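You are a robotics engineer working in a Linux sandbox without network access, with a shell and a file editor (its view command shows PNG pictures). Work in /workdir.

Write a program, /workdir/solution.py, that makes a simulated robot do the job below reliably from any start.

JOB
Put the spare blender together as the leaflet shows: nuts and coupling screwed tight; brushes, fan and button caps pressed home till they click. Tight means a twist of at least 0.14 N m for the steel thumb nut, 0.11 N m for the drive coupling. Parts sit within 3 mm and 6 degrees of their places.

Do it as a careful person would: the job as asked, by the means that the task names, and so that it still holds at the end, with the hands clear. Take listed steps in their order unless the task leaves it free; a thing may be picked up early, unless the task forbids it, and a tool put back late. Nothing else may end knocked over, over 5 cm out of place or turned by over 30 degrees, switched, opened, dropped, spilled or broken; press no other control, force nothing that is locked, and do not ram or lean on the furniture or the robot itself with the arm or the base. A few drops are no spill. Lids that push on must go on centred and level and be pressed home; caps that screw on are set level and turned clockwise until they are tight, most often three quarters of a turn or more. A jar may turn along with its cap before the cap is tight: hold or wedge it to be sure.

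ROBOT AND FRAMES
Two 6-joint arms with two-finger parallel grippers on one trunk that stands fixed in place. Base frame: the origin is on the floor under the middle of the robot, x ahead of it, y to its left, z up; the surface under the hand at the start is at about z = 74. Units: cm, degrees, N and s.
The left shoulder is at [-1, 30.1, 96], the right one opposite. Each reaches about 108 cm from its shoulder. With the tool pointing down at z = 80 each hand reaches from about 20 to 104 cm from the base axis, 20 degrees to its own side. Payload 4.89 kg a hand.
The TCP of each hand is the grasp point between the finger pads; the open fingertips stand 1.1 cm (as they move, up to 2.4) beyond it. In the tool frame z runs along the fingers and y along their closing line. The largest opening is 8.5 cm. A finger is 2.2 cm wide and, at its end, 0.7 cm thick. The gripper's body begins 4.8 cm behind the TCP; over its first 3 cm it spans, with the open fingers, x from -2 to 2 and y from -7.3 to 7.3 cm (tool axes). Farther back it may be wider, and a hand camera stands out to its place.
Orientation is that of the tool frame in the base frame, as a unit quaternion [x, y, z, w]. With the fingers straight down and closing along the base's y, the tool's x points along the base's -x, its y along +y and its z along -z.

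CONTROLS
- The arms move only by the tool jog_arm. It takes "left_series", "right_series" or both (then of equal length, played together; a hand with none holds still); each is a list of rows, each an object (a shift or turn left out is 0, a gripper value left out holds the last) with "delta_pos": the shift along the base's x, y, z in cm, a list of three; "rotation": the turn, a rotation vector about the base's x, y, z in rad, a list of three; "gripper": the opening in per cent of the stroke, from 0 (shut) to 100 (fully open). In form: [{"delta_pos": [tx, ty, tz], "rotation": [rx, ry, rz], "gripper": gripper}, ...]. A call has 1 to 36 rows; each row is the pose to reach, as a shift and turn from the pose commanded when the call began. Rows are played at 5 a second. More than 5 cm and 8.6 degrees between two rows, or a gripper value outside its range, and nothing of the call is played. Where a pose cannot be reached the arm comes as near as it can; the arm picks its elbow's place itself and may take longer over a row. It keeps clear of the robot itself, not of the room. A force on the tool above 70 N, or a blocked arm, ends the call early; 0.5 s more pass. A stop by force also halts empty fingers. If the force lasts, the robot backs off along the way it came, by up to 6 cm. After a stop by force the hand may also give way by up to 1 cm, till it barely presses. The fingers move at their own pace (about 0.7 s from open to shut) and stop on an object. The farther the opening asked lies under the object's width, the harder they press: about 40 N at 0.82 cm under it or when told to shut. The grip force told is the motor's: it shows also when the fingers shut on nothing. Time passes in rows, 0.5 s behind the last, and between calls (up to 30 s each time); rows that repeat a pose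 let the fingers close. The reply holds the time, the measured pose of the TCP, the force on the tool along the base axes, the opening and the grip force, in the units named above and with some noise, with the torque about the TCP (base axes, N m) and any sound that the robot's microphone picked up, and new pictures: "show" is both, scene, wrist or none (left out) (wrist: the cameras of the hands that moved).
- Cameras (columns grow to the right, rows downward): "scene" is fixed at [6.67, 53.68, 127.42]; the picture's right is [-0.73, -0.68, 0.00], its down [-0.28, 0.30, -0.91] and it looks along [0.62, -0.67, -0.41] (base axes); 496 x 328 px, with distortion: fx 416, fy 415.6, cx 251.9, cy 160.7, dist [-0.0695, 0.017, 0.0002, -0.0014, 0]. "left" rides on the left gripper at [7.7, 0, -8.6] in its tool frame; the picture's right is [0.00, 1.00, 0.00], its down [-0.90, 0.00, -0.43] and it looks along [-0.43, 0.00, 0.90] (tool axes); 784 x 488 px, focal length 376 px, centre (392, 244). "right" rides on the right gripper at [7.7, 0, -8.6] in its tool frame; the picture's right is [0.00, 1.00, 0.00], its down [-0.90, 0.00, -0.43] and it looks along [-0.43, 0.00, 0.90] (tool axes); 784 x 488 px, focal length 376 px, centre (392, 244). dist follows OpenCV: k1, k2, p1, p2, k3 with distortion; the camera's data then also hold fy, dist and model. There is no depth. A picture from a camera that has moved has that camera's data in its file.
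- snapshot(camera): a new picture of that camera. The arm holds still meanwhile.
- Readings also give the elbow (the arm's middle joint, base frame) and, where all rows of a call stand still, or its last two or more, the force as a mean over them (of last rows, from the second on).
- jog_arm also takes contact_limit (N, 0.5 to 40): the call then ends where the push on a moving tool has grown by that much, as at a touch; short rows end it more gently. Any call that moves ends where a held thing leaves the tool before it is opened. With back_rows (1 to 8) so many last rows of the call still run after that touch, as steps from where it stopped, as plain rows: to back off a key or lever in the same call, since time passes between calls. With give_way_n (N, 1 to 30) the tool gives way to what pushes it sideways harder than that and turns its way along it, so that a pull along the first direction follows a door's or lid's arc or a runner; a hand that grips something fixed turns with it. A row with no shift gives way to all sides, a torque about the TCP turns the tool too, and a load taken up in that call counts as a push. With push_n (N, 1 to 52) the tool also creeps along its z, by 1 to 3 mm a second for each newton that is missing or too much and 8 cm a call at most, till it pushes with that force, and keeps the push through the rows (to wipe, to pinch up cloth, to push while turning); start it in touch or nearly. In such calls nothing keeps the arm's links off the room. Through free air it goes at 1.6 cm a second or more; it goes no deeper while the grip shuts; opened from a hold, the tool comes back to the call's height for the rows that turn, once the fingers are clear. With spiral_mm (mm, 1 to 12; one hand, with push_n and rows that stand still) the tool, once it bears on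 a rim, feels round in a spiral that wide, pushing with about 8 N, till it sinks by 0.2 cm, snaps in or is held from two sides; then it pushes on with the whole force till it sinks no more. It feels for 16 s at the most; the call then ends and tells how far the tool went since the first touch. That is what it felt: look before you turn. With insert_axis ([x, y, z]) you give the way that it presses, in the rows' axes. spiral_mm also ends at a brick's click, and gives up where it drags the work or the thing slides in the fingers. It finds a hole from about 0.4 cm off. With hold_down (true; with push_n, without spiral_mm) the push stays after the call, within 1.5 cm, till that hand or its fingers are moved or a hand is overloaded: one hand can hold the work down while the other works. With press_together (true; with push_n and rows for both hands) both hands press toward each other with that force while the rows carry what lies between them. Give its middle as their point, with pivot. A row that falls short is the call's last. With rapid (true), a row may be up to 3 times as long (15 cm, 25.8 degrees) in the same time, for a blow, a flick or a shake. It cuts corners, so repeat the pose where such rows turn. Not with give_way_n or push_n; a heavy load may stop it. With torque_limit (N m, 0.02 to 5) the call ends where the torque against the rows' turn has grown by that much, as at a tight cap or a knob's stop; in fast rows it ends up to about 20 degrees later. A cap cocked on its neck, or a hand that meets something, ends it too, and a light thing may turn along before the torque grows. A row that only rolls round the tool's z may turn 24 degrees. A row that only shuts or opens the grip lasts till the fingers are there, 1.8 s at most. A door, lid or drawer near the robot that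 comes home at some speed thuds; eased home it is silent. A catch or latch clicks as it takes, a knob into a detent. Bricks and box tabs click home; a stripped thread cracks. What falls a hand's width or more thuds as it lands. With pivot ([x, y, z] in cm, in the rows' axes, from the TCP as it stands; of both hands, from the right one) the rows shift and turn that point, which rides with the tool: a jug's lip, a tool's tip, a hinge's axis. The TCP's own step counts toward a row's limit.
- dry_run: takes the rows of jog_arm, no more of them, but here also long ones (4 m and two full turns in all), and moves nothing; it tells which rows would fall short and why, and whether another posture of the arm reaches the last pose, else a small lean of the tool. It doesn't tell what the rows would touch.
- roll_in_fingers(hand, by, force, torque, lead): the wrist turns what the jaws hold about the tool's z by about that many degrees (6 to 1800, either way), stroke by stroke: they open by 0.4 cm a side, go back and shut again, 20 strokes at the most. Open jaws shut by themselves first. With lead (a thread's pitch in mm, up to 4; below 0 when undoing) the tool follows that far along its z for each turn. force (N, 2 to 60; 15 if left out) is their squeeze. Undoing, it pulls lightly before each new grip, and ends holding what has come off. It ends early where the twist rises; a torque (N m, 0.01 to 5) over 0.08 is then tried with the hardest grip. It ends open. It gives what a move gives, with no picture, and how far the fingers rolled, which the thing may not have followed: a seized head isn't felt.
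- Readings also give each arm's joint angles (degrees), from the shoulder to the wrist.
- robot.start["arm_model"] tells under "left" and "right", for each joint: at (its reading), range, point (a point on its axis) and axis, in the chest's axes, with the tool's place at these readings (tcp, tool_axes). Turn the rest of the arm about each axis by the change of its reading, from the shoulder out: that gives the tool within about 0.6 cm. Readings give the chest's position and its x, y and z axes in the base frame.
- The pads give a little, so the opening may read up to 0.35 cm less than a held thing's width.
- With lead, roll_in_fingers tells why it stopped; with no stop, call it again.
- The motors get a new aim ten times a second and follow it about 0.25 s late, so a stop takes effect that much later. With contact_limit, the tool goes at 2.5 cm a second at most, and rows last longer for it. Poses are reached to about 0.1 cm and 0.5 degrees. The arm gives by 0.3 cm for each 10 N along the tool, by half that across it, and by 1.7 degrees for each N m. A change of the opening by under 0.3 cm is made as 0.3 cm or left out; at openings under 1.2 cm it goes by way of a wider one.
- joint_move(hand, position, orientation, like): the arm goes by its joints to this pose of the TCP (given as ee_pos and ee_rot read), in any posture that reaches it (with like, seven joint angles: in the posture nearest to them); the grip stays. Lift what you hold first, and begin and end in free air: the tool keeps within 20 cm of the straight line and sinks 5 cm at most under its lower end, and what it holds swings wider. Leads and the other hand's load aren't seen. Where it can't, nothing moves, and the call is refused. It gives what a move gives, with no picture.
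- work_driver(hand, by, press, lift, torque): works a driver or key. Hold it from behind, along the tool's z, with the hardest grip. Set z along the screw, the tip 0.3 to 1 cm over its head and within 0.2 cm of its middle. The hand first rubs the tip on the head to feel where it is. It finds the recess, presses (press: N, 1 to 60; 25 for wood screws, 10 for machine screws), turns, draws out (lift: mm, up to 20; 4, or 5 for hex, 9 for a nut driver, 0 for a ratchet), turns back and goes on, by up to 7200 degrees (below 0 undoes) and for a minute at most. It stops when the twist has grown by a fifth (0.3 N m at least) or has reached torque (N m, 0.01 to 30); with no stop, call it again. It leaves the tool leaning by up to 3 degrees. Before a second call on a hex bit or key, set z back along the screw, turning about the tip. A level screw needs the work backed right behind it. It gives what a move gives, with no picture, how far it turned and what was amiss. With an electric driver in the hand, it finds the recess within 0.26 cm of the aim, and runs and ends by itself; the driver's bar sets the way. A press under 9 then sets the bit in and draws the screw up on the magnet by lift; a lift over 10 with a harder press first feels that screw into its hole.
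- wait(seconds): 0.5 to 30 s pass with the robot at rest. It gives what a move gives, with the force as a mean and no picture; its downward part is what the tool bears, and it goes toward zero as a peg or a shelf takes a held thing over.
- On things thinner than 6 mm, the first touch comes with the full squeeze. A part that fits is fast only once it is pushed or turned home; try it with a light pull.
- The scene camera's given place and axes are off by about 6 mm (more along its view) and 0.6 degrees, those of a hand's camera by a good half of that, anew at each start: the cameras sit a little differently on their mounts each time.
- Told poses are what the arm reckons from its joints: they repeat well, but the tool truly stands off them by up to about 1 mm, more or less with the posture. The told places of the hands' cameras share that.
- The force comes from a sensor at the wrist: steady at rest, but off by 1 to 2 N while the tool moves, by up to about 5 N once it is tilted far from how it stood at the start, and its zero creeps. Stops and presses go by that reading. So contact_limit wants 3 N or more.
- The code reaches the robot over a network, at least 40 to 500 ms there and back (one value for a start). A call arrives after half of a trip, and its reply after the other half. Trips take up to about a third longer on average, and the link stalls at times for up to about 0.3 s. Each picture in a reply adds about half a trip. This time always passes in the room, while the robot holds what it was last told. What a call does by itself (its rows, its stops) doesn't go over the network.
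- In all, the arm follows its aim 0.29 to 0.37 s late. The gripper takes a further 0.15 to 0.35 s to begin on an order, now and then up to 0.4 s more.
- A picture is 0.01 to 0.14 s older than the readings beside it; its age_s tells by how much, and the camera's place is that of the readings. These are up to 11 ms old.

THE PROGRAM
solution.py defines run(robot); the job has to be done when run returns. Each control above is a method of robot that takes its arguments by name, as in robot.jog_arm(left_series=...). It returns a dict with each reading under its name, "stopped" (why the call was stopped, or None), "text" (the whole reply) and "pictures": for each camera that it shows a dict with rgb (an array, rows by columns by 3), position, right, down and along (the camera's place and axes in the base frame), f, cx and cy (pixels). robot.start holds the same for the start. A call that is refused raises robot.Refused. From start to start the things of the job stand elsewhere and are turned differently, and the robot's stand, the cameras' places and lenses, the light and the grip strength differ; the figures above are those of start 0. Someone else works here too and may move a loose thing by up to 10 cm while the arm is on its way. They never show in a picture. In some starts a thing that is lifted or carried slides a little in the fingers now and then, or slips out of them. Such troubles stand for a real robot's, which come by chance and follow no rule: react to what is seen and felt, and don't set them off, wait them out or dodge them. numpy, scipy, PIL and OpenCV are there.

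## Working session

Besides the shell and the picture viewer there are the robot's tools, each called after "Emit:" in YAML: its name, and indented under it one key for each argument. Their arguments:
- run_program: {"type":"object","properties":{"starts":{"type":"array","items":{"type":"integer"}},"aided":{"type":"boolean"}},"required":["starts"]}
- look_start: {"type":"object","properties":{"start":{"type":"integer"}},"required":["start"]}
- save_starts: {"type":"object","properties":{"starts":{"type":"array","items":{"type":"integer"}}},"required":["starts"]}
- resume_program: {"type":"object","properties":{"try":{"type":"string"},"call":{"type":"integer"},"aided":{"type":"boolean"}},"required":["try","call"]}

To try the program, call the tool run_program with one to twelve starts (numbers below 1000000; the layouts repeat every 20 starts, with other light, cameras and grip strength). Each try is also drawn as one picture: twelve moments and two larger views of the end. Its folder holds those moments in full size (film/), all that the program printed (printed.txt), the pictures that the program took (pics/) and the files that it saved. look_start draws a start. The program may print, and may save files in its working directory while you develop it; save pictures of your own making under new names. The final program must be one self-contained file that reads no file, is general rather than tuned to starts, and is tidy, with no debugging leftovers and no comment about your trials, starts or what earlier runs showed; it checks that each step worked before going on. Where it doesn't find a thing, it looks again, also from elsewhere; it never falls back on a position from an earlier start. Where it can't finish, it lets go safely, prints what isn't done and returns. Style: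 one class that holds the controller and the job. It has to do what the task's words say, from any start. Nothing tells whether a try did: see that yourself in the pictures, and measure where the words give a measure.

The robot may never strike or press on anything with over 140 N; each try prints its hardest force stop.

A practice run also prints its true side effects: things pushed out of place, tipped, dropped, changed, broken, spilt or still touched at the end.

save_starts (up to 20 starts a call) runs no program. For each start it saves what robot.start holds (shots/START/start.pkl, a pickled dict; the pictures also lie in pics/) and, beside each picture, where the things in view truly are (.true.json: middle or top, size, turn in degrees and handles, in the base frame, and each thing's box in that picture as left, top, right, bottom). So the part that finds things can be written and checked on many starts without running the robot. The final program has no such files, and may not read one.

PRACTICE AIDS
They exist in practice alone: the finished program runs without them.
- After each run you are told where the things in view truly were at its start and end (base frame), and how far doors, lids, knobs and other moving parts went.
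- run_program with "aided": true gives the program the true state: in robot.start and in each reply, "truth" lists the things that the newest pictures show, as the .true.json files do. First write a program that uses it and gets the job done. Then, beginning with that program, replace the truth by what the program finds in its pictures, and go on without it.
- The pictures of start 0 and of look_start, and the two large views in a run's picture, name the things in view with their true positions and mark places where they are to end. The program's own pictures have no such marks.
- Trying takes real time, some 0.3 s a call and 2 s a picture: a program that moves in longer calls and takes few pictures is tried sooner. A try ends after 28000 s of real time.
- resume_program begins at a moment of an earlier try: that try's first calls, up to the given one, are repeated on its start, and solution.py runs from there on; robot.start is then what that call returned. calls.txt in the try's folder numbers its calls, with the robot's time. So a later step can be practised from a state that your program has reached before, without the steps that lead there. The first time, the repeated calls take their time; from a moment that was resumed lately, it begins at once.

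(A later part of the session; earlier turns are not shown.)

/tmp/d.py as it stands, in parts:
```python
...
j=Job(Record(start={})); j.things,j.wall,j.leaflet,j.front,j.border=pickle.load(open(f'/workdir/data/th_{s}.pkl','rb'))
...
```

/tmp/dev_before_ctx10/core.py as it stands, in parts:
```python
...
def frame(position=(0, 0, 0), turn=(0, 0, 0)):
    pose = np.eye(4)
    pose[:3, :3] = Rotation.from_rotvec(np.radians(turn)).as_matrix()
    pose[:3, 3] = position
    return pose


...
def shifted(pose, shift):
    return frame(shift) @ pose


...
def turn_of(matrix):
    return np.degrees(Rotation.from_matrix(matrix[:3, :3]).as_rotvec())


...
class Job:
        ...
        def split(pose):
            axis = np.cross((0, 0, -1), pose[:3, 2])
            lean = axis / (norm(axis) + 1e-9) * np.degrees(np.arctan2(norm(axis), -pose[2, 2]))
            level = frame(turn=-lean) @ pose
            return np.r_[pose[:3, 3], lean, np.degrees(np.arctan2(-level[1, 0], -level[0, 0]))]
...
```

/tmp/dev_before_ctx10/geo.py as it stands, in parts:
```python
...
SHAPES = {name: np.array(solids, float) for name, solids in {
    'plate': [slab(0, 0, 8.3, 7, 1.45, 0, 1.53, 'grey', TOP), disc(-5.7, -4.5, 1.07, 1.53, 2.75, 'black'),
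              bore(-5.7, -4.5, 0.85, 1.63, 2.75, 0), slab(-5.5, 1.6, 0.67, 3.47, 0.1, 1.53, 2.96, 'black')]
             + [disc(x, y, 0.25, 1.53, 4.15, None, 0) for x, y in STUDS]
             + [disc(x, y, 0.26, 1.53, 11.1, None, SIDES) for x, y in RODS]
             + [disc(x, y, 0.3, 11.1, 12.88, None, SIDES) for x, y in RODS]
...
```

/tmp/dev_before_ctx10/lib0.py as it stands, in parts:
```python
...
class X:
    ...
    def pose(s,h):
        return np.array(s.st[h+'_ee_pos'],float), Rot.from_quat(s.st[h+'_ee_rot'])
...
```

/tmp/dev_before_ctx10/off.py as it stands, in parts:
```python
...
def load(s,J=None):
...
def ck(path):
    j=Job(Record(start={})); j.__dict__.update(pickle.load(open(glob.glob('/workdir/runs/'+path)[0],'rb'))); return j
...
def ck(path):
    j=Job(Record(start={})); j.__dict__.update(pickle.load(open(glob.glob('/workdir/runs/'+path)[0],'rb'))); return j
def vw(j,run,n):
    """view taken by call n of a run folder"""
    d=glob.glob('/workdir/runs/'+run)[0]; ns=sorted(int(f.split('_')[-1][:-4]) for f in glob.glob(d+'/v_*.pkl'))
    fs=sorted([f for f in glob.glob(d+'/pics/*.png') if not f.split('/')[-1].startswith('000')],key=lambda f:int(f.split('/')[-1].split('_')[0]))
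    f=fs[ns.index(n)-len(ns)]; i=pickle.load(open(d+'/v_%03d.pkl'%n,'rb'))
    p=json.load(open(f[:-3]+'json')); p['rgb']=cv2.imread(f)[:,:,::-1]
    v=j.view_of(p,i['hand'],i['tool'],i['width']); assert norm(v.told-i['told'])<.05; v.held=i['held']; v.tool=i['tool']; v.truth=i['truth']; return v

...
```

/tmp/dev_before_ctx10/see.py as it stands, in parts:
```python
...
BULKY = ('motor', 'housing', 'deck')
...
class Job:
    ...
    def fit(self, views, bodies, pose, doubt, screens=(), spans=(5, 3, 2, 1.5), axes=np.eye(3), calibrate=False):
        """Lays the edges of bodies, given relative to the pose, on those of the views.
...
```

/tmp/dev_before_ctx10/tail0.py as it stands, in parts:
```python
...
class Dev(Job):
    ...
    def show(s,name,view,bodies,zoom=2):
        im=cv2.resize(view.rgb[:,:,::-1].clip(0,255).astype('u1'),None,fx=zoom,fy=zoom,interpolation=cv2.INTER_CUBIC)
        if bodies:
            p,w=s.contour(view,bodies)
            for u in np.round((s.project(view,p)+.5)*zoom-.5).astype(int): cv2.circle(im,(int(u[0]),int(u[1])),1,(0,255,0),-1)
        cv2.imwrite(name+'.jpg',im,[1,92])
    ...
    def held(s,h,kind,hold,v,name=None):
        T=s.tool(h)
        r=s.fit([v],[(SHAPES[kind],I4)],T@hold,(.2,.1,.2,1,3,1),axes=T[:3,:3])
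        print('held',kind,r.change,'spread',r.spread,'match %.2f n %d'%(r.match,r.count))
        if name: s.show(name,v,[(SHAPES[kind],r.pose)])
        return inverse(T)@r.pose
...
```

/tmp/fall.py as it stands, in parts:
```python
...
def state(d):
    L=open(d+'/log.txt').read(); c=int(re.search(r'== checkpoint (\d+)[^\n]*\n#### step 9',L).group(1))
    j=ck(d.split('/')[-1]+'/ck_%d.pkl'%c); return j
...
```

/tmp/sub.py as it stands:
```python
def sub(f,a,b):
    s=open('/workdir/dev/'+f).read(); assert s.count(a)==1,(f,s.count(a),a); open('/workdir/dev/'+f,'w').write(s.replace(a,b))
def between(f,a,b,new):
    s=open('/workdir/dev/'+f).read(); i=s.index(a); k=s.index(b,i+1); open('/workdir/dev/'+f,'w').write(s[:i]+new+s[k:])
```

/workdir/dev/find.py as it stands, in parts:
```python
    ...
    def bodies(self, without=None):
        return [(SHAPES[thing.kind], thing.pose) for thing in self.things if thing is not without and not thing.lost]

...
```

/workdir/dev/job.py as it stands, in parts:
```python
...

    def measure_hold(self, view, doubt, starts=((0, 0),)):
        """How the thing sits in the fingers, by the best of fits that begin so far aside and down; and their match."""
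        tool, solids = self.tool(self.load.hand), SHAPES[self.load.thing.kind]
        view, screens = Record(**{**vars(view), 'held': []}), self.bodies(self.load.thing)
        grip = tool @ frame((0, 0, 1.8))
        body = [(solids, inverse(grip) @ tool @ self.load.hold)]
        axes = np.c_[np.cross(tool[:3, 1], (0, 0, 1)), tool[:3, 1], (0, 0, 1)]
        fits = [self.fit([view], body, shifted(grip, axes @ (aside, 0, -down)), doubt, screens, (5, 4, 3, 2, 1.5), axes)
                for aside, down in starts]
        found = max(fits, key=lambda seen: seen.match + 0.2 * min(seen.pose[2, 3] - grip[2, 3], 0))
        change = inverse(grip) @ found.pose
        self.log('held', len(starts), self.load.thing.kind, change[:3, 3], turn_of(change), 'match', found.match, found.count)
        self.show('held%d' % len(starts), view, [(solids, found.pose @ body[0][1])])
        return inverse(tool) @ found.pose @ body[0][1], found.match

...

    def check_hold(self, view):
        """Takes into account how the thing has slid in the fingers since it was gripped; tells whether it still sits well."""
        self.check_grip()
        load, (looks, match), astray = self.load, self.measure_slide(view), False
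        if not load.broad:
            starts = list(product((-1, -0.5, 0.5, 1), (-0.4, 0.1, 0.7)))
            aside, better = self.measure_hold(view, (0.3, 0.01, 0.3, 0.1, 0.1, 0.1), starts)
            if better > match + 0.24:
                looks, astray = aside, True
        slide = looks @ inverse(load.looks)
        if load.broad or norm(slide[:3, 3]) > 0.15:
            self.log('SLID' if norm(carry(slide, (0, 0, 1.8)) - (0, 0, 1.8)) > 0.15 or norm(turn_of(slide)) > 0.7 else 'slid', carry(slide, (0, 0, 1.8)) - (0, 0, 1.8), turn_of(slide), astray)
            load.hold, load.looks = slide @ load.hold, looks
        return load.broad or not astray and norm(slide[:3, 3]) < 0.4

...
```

```bash
cd /workdir && python3 - <<'EOF'
import cv2,numpy as np
d='runs/033_start49/'
ims=[cv2.imread(d+f)[380:900,480:1090] for f in ('783_held4.jpg','786_held4.jpg','826_held4.jpg')]
cv2.imwrite('view/a.jpg',np.hstack(ims))
EOF
for s in 50:19 51:18 61:18 61:19; do awk "/#### step ${s#*:}/,/^placed/" runs/033_start${s%:*}/log.txt | cut -c1-170 | grep "down\|push\|spiral\|first touch\|heard" | tail -9; echo; done
```

```text
   down #860 p [ 0.07  0.07 -0.03] F [0.9 0.  1. ] T [0.07, 0.27, 0.02] w 2.07 g 37.3
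   down #875 p [0.07 0.06 0.41] F [0.3 1.  1.3] T [0.0, -0.05, 0.0] w 2.07 g 37.2
   down #876 p [0.03 0.03 0.45] F [0.9 0.  2.1] T [0.06, -0.01, 0.01] w 2.07 g 37.3
   push 0 #877 p [0.07 0.03 0.4 ] F [1.2 3.9 6.1] T [0.06, -0.03, 0.0] w 2.07 g 37.1
   #878 jog_arm the right tool went since the first touch: [0.08, 0.07, -0.5] | stopped in row 3: it sank and bears again, or is held from two sides
   spiral #878 p [ 58.27 -21.82  88.17] F [-0.3  0.8  1.9] T [-0.05, -0.03, 0.01] w 2.07 g 37.3
   push 8 #879 p [ 0.18  0.11 -0.12] F [-1.4  0.   7.8] T [0.03, 0.03, 0.02] w 2.07 g 37.6
   #880 jog_arm heard: snap
   push 16 #880 p [ 0.18  0.13 -0.23] F [-5.4  1.9 15.6] T [0.02, 0.13, 0.0] w 2.07 g 37.7

   down #805 p [0.04 0.08 0.64] F [-0.3  1.4 -0.2] T [0.01, -0.11, 0.02] w 2.09 g 41.6
   push 0 #806 p [0.05 0.11 0.59] F [0.1 4.8 6.1] T [0.1, -0.12, 0.02] w 2.09 g 41.6
   #807 jog_arm the right tool went since the first touch: [-0.23, 0.08, -0.01]
   spiral #807 p [ 53.02 -23.59  88.28] F [-8.8  4.9  9.6] T [0.16, 0.17, 0.0] w 2.09 g 41.8
   push 8 #808 p [-0.19  0.18  0.1 ] F [-9.4  3.9  7.9] T [0.13, 0.16, 0.0] w 2.09 g 41.5
   push 16 #809 p [-0.19  0.18  0.09] F [-11.4   3.4  14.9] T [0.1, 0.19, 0.0] w 2.09 g 40.8
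   push 16 #815 p [ 0.11 -0.02 -0.07] F [-2.4  2.8 14.8] T [0.08, -0.01, 0.02] w 0.0 g 33.6
   #816 jog_arm heard: snap
   push 26 #816 p [ 0.08  0.03 -0.16] F [-3.8  3.8 24.1] T [0.02, 0.09, 0.01] w 0.0 g 34.0

   down #827 p [ 0.03 -0.06  0.69] F [ 0.2 -0.2  1.7] T [-0.05, 0.04, 0.04] w 2.06 g 34.4
   down #828 p [ 0.02 -0.05  0.69] F [ 0.1 -0.2  1.4] T [-0.02, 0.0, 0.05] w 2.06 g 34.5
   push 0 #829 p [ 0.05 -0.05  0.66] F [-0.9 -3.6  8. ] T [-0.12, 0.08, 0.03] w 2.06 g 34.4
   #830 jog_arm the right tool went since the first touch: [-0.02, -0.21, -0.47] | stopped in row 3: it sank and bears again, or is held from two sides
   spiral #830 p [ 58.21 -18.6   88.35] F [0.1 0.7 2. ] T [-0.11, 0.09, -0.01] w 2.06 g 34.0
   push 8 #831 p [ 0.09 -0.27  0.18] F [-0.5  0.8  7.6] T [-0.15, 0.1, 0.0] w 2.06 g 34.1
   #832 jog_arm heard: snap
   push 16 #832 p [ 0.05 -0.25  0.07] F [-3.5 -0.1 13.9] T [-0.11, 0.18, -0.01] w 2.06 g 34.5

   down #877 p [0.13 0.03 0.49] F [3.2 1.6 1.9] T [-0.01, -0.04, 0.01] w 2.06 g 33.8
   push 0 #878 p [0.13 0.03 0.48] F [2.9 1.5 8.1] T [-0.04, -0.03, 0.02] w 2.06 g 33.8
   #879 jog_arm the right tool went since the first touch: [0.11, 0.06, -0.45] | stopped in row 3: it sank and bears again, or is held from two sides
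   spiral #879 p [ 58.25 -21.62  88.24] F [-0.5 -0.1  2.2] T [-0.01, 0.08, -0.01] w 2.06 g 33.4
   push 8 #880 p [0.26 0.09 0.  ] F [-1.4 -0.4  7.7] T [-0.05, 0.1, -0.02] w 2.06 g 33.6
   push 16 #881 p [ 0.26  0.08 -0.01] F [-3.2 -1.1 15.1] T [-0.04, 0.13, -0.02] w 2.06 g 33.5
   push 16 #887 p [ 0.26  0.1  -0.13] F [-2.9 -1.2 17.7] T [-0.02, 0.29, 0.02] w 0.0 g 26.9
   #888 jog_arm heard: snap
   push 26 #888 p [ 0.23  0.1  -0.23] F [-5.3 -1.  24.3] T [-0.12, 0.29, 0.0] w 0.0 g 27.1
```

View /workdir/view/a.jpg

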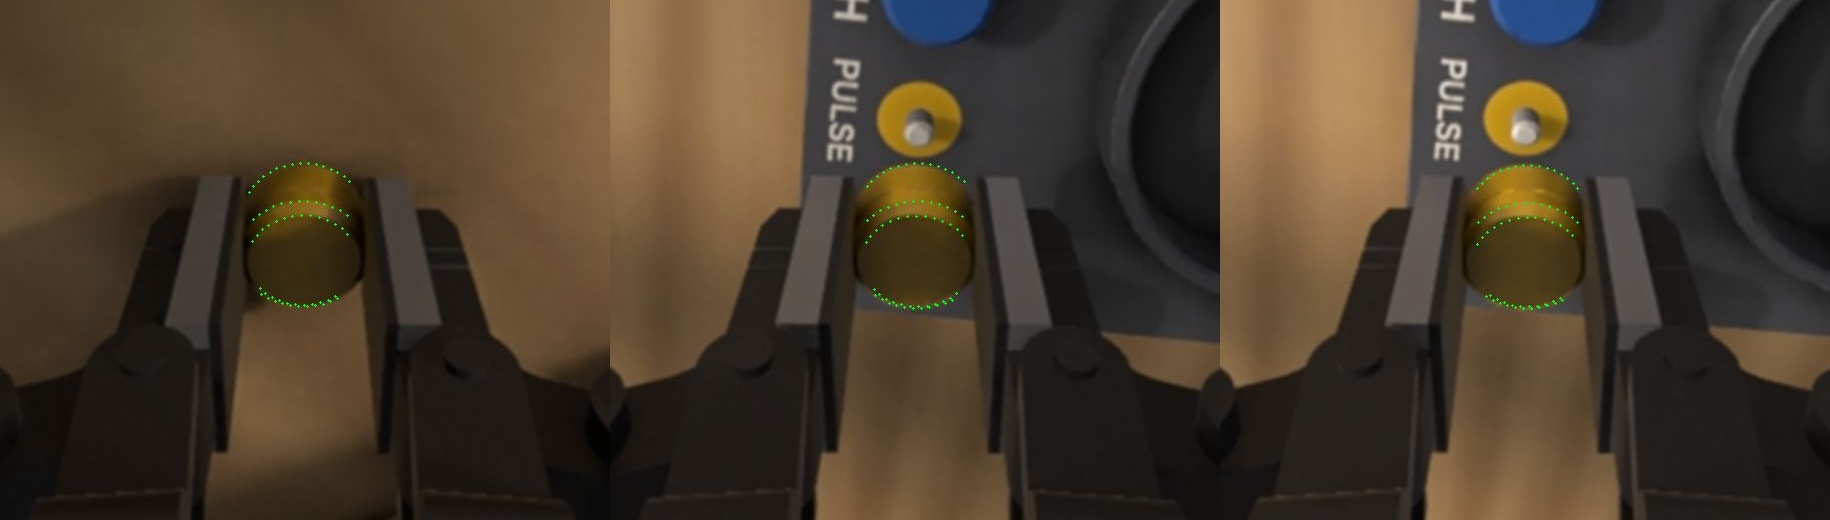

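```bash
cd /workdir && for d in runs/033_*; do awk '/#### step 10/,/#### step 12/' $d/log.txt | grep "^group\|^host\|####\|^placed\|^slid\|^SLID" | cut -c1-110 | tr '\n' '|' | sed 's/  */ /g; s/|/\n/g' | grep -v "^host\|step 12" ; done; f=$(awk '/#### step 11/,/#### step 12/' runs/033_start61/log.txt | grep -o "checkpoint [0-9]*" | head -1 | cut -d' ' -f2); cp runs/033_start61/${f}_host.jpg view/a.jpg
```

```text
#### step 10 housing
slid [-0.03 -0.03 0.05] [-0.07 -0.02 0.11] False
group [-0. 0.01 -0.03] [ 0.01 -0.05 -0.39] match 0.63 664
placed housing [0.03 0.03 0.03] [ 0.24 -0.07 -0.09] match [0.82 0.82 0.62] 772 paint 0.38
#### step 11 deck
slid [-0.05 -0.04 0.04] [0.09 0.03 0.01] False
group [ 0.02 -0.01 0.06] [-0.23 -0.03 -0.35] match 0.80 149
placed deck [ 0.01 0.04 -0.01] [0.23 0.18 0.07] match [0.85 0.85 0.84] 1065 paint 0.72
#### step 10 housing
slid [ 0.03 -0.02 -0.03] [-0.35 0.04 0.14] False
group [ 0. -0.04 0. ] [-0.09 0.17 0.32] match 0.64 663
placed housing [ 0.02 0.03 -0.03] [ 0.2 -0.25 -0.09] match [0.8 0.81 0.45] 759 paint 0.42
#### step 11 deck
slid [0.06 0.1 0.01] [-0.07 0.03 0.06] False
group [0.02 0.04 0.02] [-0.23 0.15 0.44] match 0.92 150
placed deck [ 0.02 -0.01 0. ] [ 0.17 -0.47 -0.09] match [0.83 0.83 0.83] 1063 paint 0.75
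#### step 10 housing
slid [-0.09 0.04 -0.02] [ 0.06 -0.05 -0.11] False
group [ 0.03 -0.01 0.02] [ 0.05 -0.02 -0.21] match 0.68 633
placed housing [ 0.02 0.04 -0.01] [-0. -0.12 0.03] match [0.87 0.66 0.66] 812 paint 0.49
#### step 11 deck
SLID [ 0.03 -0.04 0.04] [-0.54 1.44 -0.61] False #477 t 893
group [-0.01 0.03 -0.09] [-0.13 0.01 -0.08] match 0.88 202
SLID [ 0.04 0.07 -0.07] [1.88 0.05 0.13] False #494 t 924
group [ 0.03 -0.02 0.05] [-0.15 0. -0.12] match 0.85 204
placed deck [0.02 0.02 0.05] [ 0.06 -0.07 0.28] match [0.83 0.83 0.61] 1061 paint 0.75
#### step 10 housing
slid [ 0. -0.01 0.05] [-0.66 -0.1 -0. ] False
group [-0.03 -0.05 0.03] [-0.19 0.18 0.06] match 0.58 593
placed housing [ 0.03 -0.04 -0.02] [ 0.04 -0.02 -0.05] match [0.8 0.64 0.64] 849 paint 0.42
#### step 11 deck
slid [0.01 0.01 0.04] [-0.08 0.16 0.05] False
group [-0.02 0. 0. ] [-0.21 0.08 -0.16] match 0.46 6
placed deck [ 0.06 0.01 -0.03] [ 0.12 -0.18 -0.11] match [0.84 0.84 0.84] 1077 paint 0.75
#### step 10 housing
SLID [0.07 0.08 0.22] [-0.31 -0.19 -0.05] False #445 t 751
group [ 0.06 -0.01 -0.05] [-0.03 0.07 -0.1 ] match 0.67 671
placed housing [-0.04 0.02 0.14] [-0.08 0.09 0.07] match [0.85 0.85 0.63] 775 paint 0.52
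#### step 11 deck
slid [ 0.02 -0.01 0.06] [-0.13 0.04 -0.02] False
group [ 0.02 0.13 -0.05] [ 0.17 -0.12 -0.89] match 0.91 124
placed deck [-0.02 -0.03 0.18] [-0.4 0.05 0.61] match [0.85 0.85 0.85] 1023 paint 0.75
#### step 10 housing
slid [ 0.02 -0.01 -0.05] [-0.26 -0.03 0.05] False
group [ 0.03 -0.01 0.01] [-0.07 0.05 0.85] match 0.64 665
placed housing [ 0.04 0. -0.02] [ 0.13 -0.25 -0.35] match [0.8 0.6 0.6] 782 paint 0.44
#### step 11 deck
slid [-0.01 -0.02 -0. ] [0.01 0.06 0.04] False
group [-0.04 -0. -0. ] [-0.12 -0.08 0.75] match 0.53 4
placed deck [-0.02 0.02 0.02] [-0.03 -0.05 0.55] match [0.85 0.85 0.85] 1074 paint 0.76
#### step 10 housing
slid [ 0. 0.05 -0.03] [-0.36 -0.01 -0.06] False
group [-0.03 -0.02 0.06] [-0.05 0.04 -0.48] match 0.62 613
placed housing [ 0.03 0.01 -0.05] [ 0. -0.2 -0.43] match [0.82 0.82 0.64] 839 paint 0.44
#### step 11 deck
slid [-0.08 0.03 0. ] [ 0.22 -0.06 -0.01] False
group [-0. 0. -0.02] [-0.12 0.18 -0.84] match 0.84 175
placed deck [ 0.03 0.04 -0. ] [ 0.02 -0.11 -0.11] match [0.85 0.85 0.85] 1012 paint 0.75
```

View /workdir/view/a.jpg

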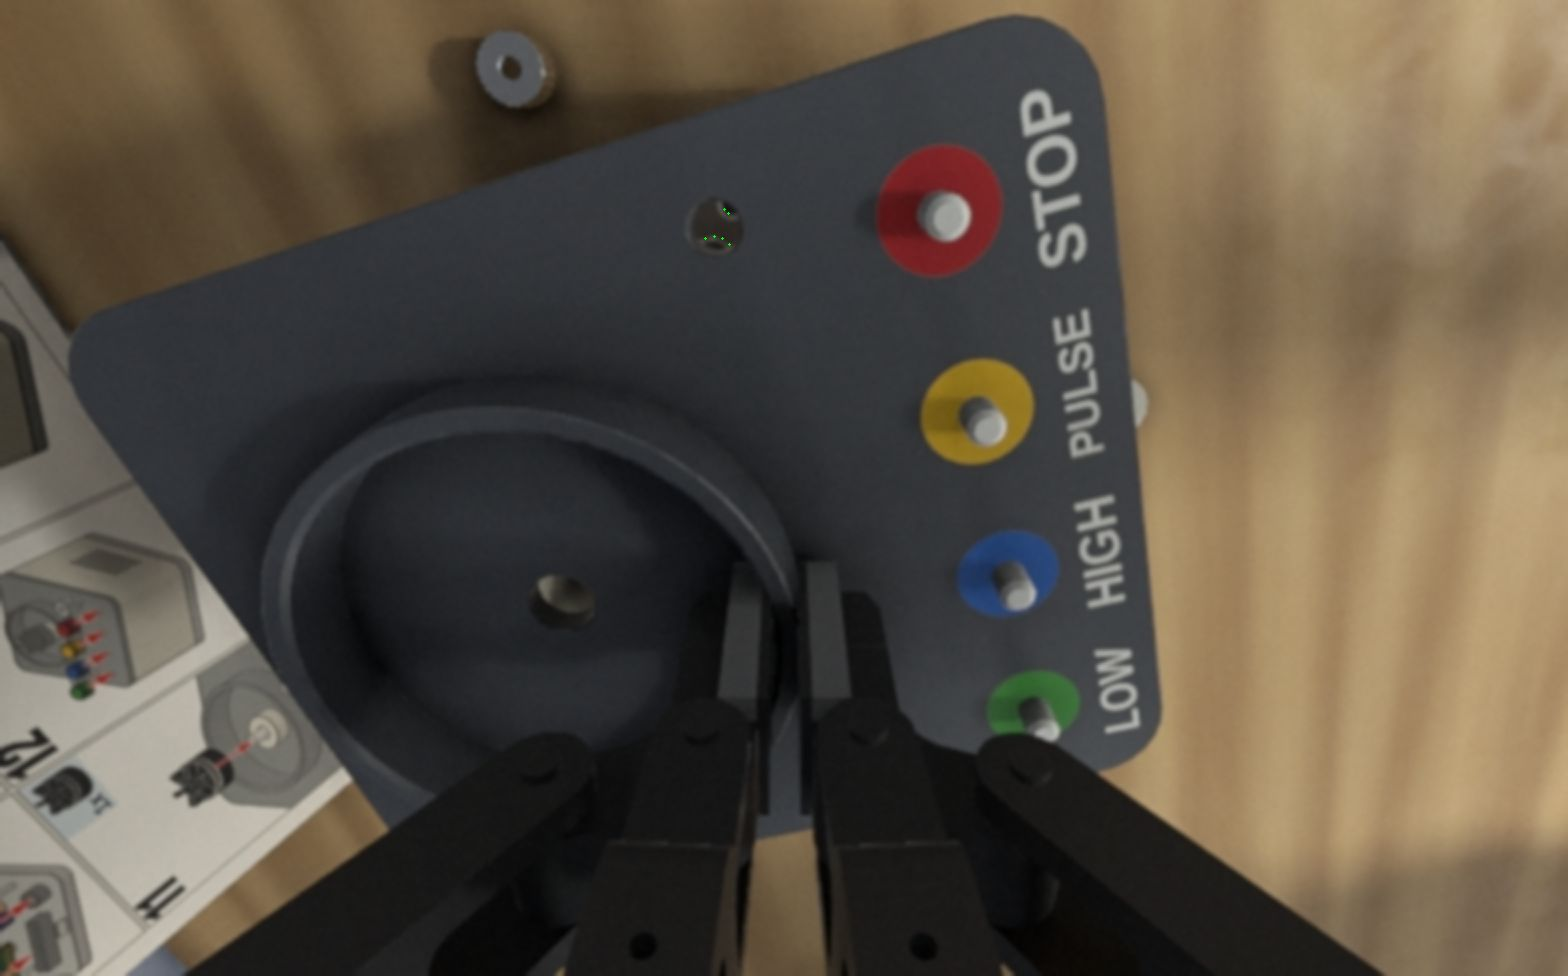

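```bash
cd /workdir && grep -h "^held . deck" runs/033_*/log.txt runs/023_*/log.txt | cut -c1-100 | awk '{printf "%s%s", $0, (NR%2?"  |  ":"\n")}' | sed 's/  */ /g' | head -30; python3 - <<'EOF'
import cv2,numpy as np
d='runs/033_start51/'
ims=[cv2.resize(cv2.imread(d+f),None,fx=.62,fy=.62,interpolation=cv2.INTER_AREA) for f in ('477_held4.jpg','494_held4.jpg')]
cv2.imwrite('view/a.jpg',np.hstack(ims))
EOF
```

```text
held 1 deck [ 0.04 -0.01 -0.02] [ 0.98 -0.51 1.9 ] match 0.49 582 | held 4 deck [-0.05 -0.08 0. ] [-0.29 0.42 0.94] match 0.77 592
held 1 deck [-0. -0.01 0.01] [-0.01 0.08 -0.35] match 0.81 575 | held 4 deck [-0. -0. 0.] [-0.01 0.02 -0.01] match 0.81 574
held 4 deck [-0.05 -0.04 0.04] [0.08 0.05 0.01] match 0.77 571 | held 1 deck [ 0. 0.04 -0.01] [-1.87 0.05 3.02] match 0.77 565
held 4 deck [0.01 0.03 0.03] [ 0.23 -0.16 0.19] match 0.80 577 | held 1 deck [-0.02 -0.06 0.01] [-0.1 0.06 0.1 ] match 0.84 575
held 4 deck [-0. 0. 0.] [0.01 0.02 0.01] match 0.84 575 | held 4 deck [0.06 0.11 0.01] [-0.06 0.05 0.06] match 0.80 576
held 1 deck [ 0.08 -0.01 -0.07] [ 1.33 -0.72 1.9 ] match 0.48 547 | held 4 deck [ 0.01 0.01 -0.02] [ 0.09 -0.05 0.06] match 0.48 549
held 1 deck [ 0.01 0.02 -0.01] [-0.13 0.02 -0.26] match 0.80 585 | held 4 deck [ 0. 0. -0.] [ 0.02 -0.01 0. ] match 0.80 585
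held 4 deck [ 0.03 -0.04 0.03] [-0.52 1.43 -0.61] match 0.44 592 | held 4 deck [ 0.04 0.07 -0.07] [1.9 0.04 0.13] match 0.38 594
held 1 deck [-0.03 0.02 0. ] [ 0.2 -0.02 -1.16] match 0.81 576 | held 4 deck [-0.01 0. 0. ] [ 0.02 -0.03 0.05] match 0.80 576
held 4 deck [0.01 0.01 0.04] [-0.07 0.13 0.1 ] match 0.82 575 | held 1 deck [ 0.07 0.03 -0.03] [-1.42 -0.65 -2.14] match 0.47 540
held 4 deck [-0.02 0.01 0.03] [-0.02 -0.46 -0.22] match 0.47 535 | held 1 deck [ 0.1 -0.01 0.01] [-0.09 0.12 -1.29] match 0.84 556
held 4 deck [-0. 0. 0.01] [0.03 0.05 0. ] match 0.84 556 | held 4 deck [ 0.02 -0.01 0.06] [-0.1 0.09 -0.01] match 0.81 562
held 1 deck [-0.02 -0.09 -0.02] [-0.72 -0.04 0.17] match 0.28 533 | held 4 deck [ 0.01 -0.02 -0.32] [-2.26 0.79 1.64] match 0.53 542
held 1 deck [-0.04 0.01 -0. ] [-0.22 -0.39 -1.85] match 0.83 569 | held 4 deck [ 0. -0. -0.01] [-0.01 -0.08 0.01] match 0.83 569
held 4 deck [-0.01 -0.02 -0.01] [-0. -0.02 0.05] match 0.81 570 | held 1 deck [ 0.14 0.11 -0.08] [ 2.34 -0.22 2.33] match 0.51 551
held 4 deck [-0.03 -0.01 0.01] [0.13 0.15 0.38] match 0.51 553 | held 1 deck [-0. -0.04 0.03] [-0.07 0.07 -0.14] match 0.82 531
held 4 deck [-0. -0. 0.01] [-0.07 0.08 -0.03] match 0.82 530 | held 4 deck [-0.09 0.02 0.02] [ 0.15 0.02 -0.04] match 0.80 524
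```

View /workdir/view/a.jpg

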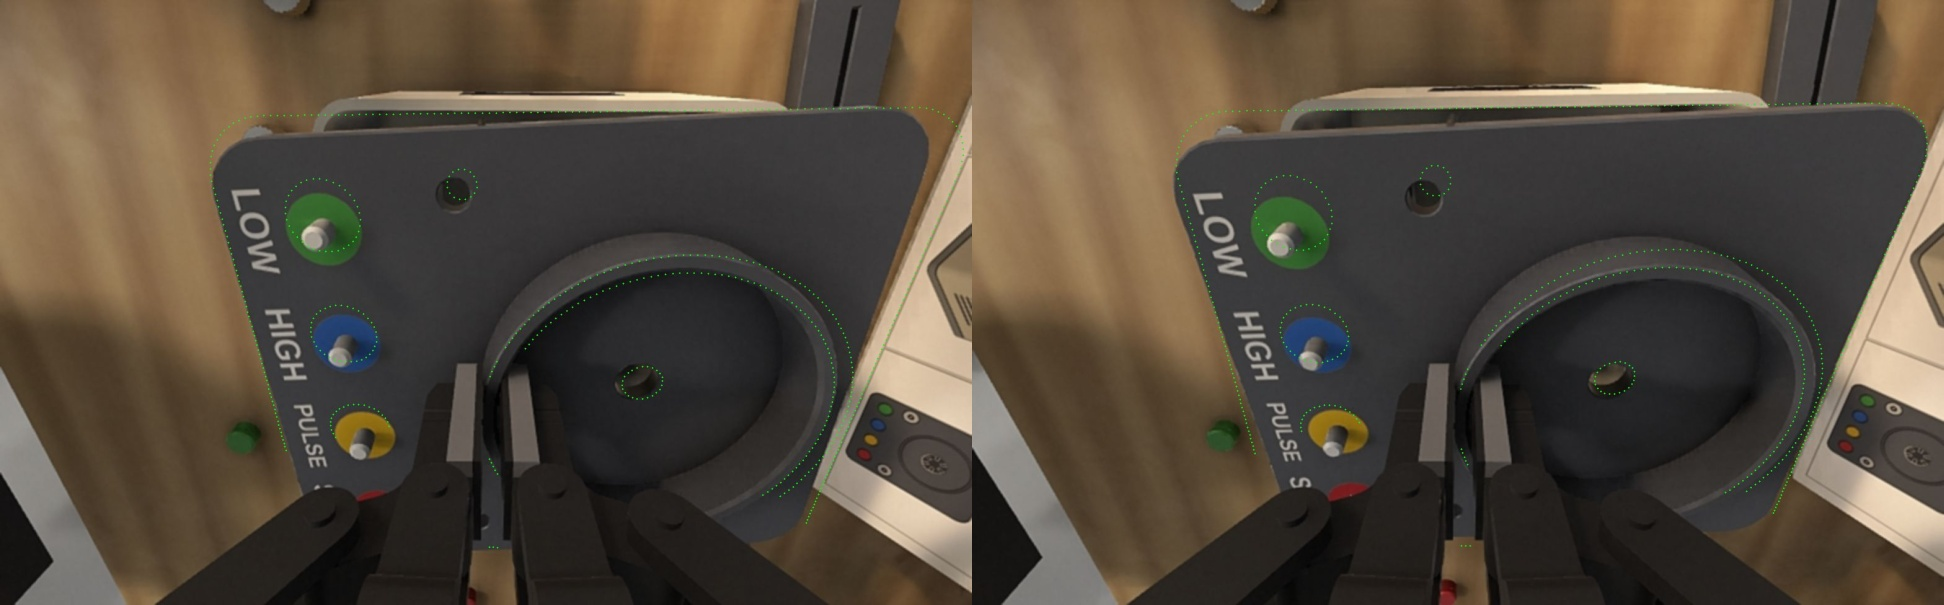

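```bash
cd /workdir && cat > /tmp/ed.py <<'EOF'
exec(open('/tmp/sub.py').read())
between('job.py','    def measure_hold(self','    def check_hold(self','''    def measure_hold(self, view, doubt, starts=((0, 0, 0),)):
        """How the thing sits in the fingers, by the best of fits that begin so far aside, down and turned; and its match."""
        tool, solids = self.tool(self.load.hand), SHAPES[self.load.thing.kind]
        view, screens = Record(**{**vars(view), 'held': []}), self.bodies(self.load.thing)
        grip = tool @ frame((0, 0, 1.8))
        body = [(solids, inverse(grip) @ tool @ self.load.hold)]
        axes = np.c_[np.cross(tool[:3, 1], (0, 0, 1)), tool[:3, 1], (0, 0, 1)]
        guesses = [shifted(grip, axes @ (aside, 0, -down)) @ frame(turn=(0, turn, 0)) for aside, down, turn in starts]
        ranges = [(5, 4, 3, 2, 1.5)] + [(16, 12, 9, 6, 4, 3, 2, 1.5)] * (self.load.thing.kind in BULKY)
        found = max((self.fit([view], body, guess, doubt, screens, spans, axes) for guess, spans in product(guesses, ranges)),
                    key=lambda seen: seen.match + 0.2 * min(seen.pose[2, 3] - grip[2, 3], 0))
        change = inverse(grip) @ found.pose
        self.log('held', len(starts), self.load.thing.kind, change[:3, 3], turn_of(change), 'match', found.match, found.count)
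        self.show('held%d' % len(starts), view, [(solids, found.pose @ body[0][1])])
        return inverse(tool) @ found.pose @ body[0][1], found.match

    def measure_slide(self, view):
        if self.load.broad:
            return self.measure_hold(view, (0.3, 0.1, 0.5, 1.5, 4, 3), list(product([0], (0, 0.4), (0, -6, 6))))
        return self.measure_hold(view, (0.005, 0.01, 0.5, 0.1, 0.1, 0.1), [(0, down, 0) for down in (0, 0.25, 0.5, 0.75)])

''')
sub('job.py','starts = list(product((-1, -0.5, 0.5, 1), (-0.4, 0.1, 0.7)))','starts = list(product((-1, -0.5, 0.5, 1), (-0.4, 0.1, 0.7), [0]))')
EOF
python3 /tmp/ed.py; cat > /tmp/t3.py <<'EOF'
exec(open('/workdir/dev/off.py').read())
import re
def log(s,*a): print('   ',*[('%.2f'%x if isinstance(x,float) else x) for x in a])
Job.log=log; Job.show=lambda s,*a: None
def settool(j,h,T):
    j.state[h+'_ee_pos']=T[:3,3]; j.state[h+'_ee_rot']=Rotation.from_matrix(T[:3,:3]).as_quat()
for d in sorted(glob.glob('/workdir/runs/033_*')):
    for f in sorted(glob.glob(d+'/ck_*.pkl')):
        c=pickle.load(open(f,'rb'))
        if c.get('load') and 'goal' in c and c['load'].thing.kind in BULKY+('board',):
            n=int(f.split('_')[-1][:-4]); j=ck(f[len('/workdir/runs/'):]); v=vw(j,d.split('/')[-1],n); settool(j,'right',v.tool)
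            j.load.hold=inverse(v.tool)@v.held[0][1]
            print(d[-7:],n,end=''); t=time.time(); j.measure_slide(v)
EOF
python3 /tmp/t3.py
```

```text
start49 179    held 6 motor [-0.08  0.08  0.11] [0.24 0.26 0.07] match 0.71 416
start49 422    held 4 board [0.   0.   0.05] [-0.03 -0.   -0.04] match 0.89 92
start49 449    held 6 housing [-0.03 -0.04  0.09] [ 0.01 -0.01  0.11] match 0.81 286
start49 493    held 6 deck [-0.05 -0.04  0.04] [0.07 0.03 0.  ] match 0.77 572
start50 194    held 6 motor [-0.01  0.11  0.17] [-0.58  0.26 -0.01] match 0.67 415
start50 442    held 4 board [ 0.   -0.    0.04] [-0.04  0.01 -0.  ] match 0.89 88
start50 481    held 6 housing [ 0.03 -0.02  0.01] [-0.24  0.04  0.13] match 0.83 290
start50 519    held 6 deck [0.06 0.11 0.02] [-0.03  0.05  0.06] match 0.80 578
start51 169    held 6 motor [-0.01 -0.04  0.07] [ 0.23  0.11 -0.05] match 0.72 422
start51 398    held 4 board [-0.   -0.02  0.02] [-0.01  0.   -0.08] match 0.89 98
start51 437    held 6 housing [-0.08  0.04 -0.05] [ 0.14 -0.03 -0.11] match 0.89 327
start51 477    held 6 deck [-0.21 -0.05  0.32] [ 0.67  0.23 -2.4 ] match 0.74 582
start51 494    held 6 deck [-0.31  0.04  0.18] [ 0.74  3.22 -2.26] match 0.67 581
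start52 179    held 6 motor [-0.1  -0.01  0.13] [ 0.14  0.25 -0.03] match 0.70 411
start61 176    held 6 motor [0.03 0.05 0.09] [ 0.23 -0.24  0.07] match 0.66 409
start61 434    held 4 board [ 0.    0.01 -0.08] [0.03 0.01 0.07] match 0.85 85
start61 465    held 6 housing [ 0.01 -0.01  0.01] [-0.75 -0.12  0.01] match 0.81 286
start61 492    held 6 deck [0.01 0.01 0.04] [-0.11  0.13  0.11] match 0.82 572
start62 187    held 6 motor [-0.04  0.02  0.16] [0.33 0.39 0.03] match 0.67 417
start62 405    held 4 board [ 0.    0.   -0.02] [ 0.02 -0.   -0.  ] match 0.88 74
start62 445    held 6 housing [0.07 0.08 0.25] [-0.38 -0.18  0.02] match 0.79 274
start62 498    held 6 deck [ 0.02 -0.01  0.06] [-0.1   0.09 -0.01] match 0.81 561
start63 182    held 6 motor [-0.02 -0.01  0.07] [0.08 0.16 0.14] match 0.68 411
start63 471    held 4 board [ 0.   -0.    0.12] [0.03 0.   0.02] match 0.86 81
start63 499    held 6 housing [ 0.02 -0.01 -0.02] [-0.2  -0.02  0.02] match 0.82 285
start63 541    held 6 deck [-0.01 -0.02 -0.01] [-0.01 -0.03  0.05] match 0.81 570
start64 210    held 6 motor [0.01 0.07 0.12] [ 0.13  0.15 -0.11] match 0.72 416
start64 436    held 4 board [-0.    0.    0.05] [ 0.02 -0.    0.03] match 0.85 90
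start64 459    held 6 housing [-0.    0.05  0.01] [-0.28 -0.02 -0.02] match 0.90 304
start64 510    held 6 deck [-0.1   0.03  0.01] [ 0.18 -0.01  0.04] match 0.81 523
```

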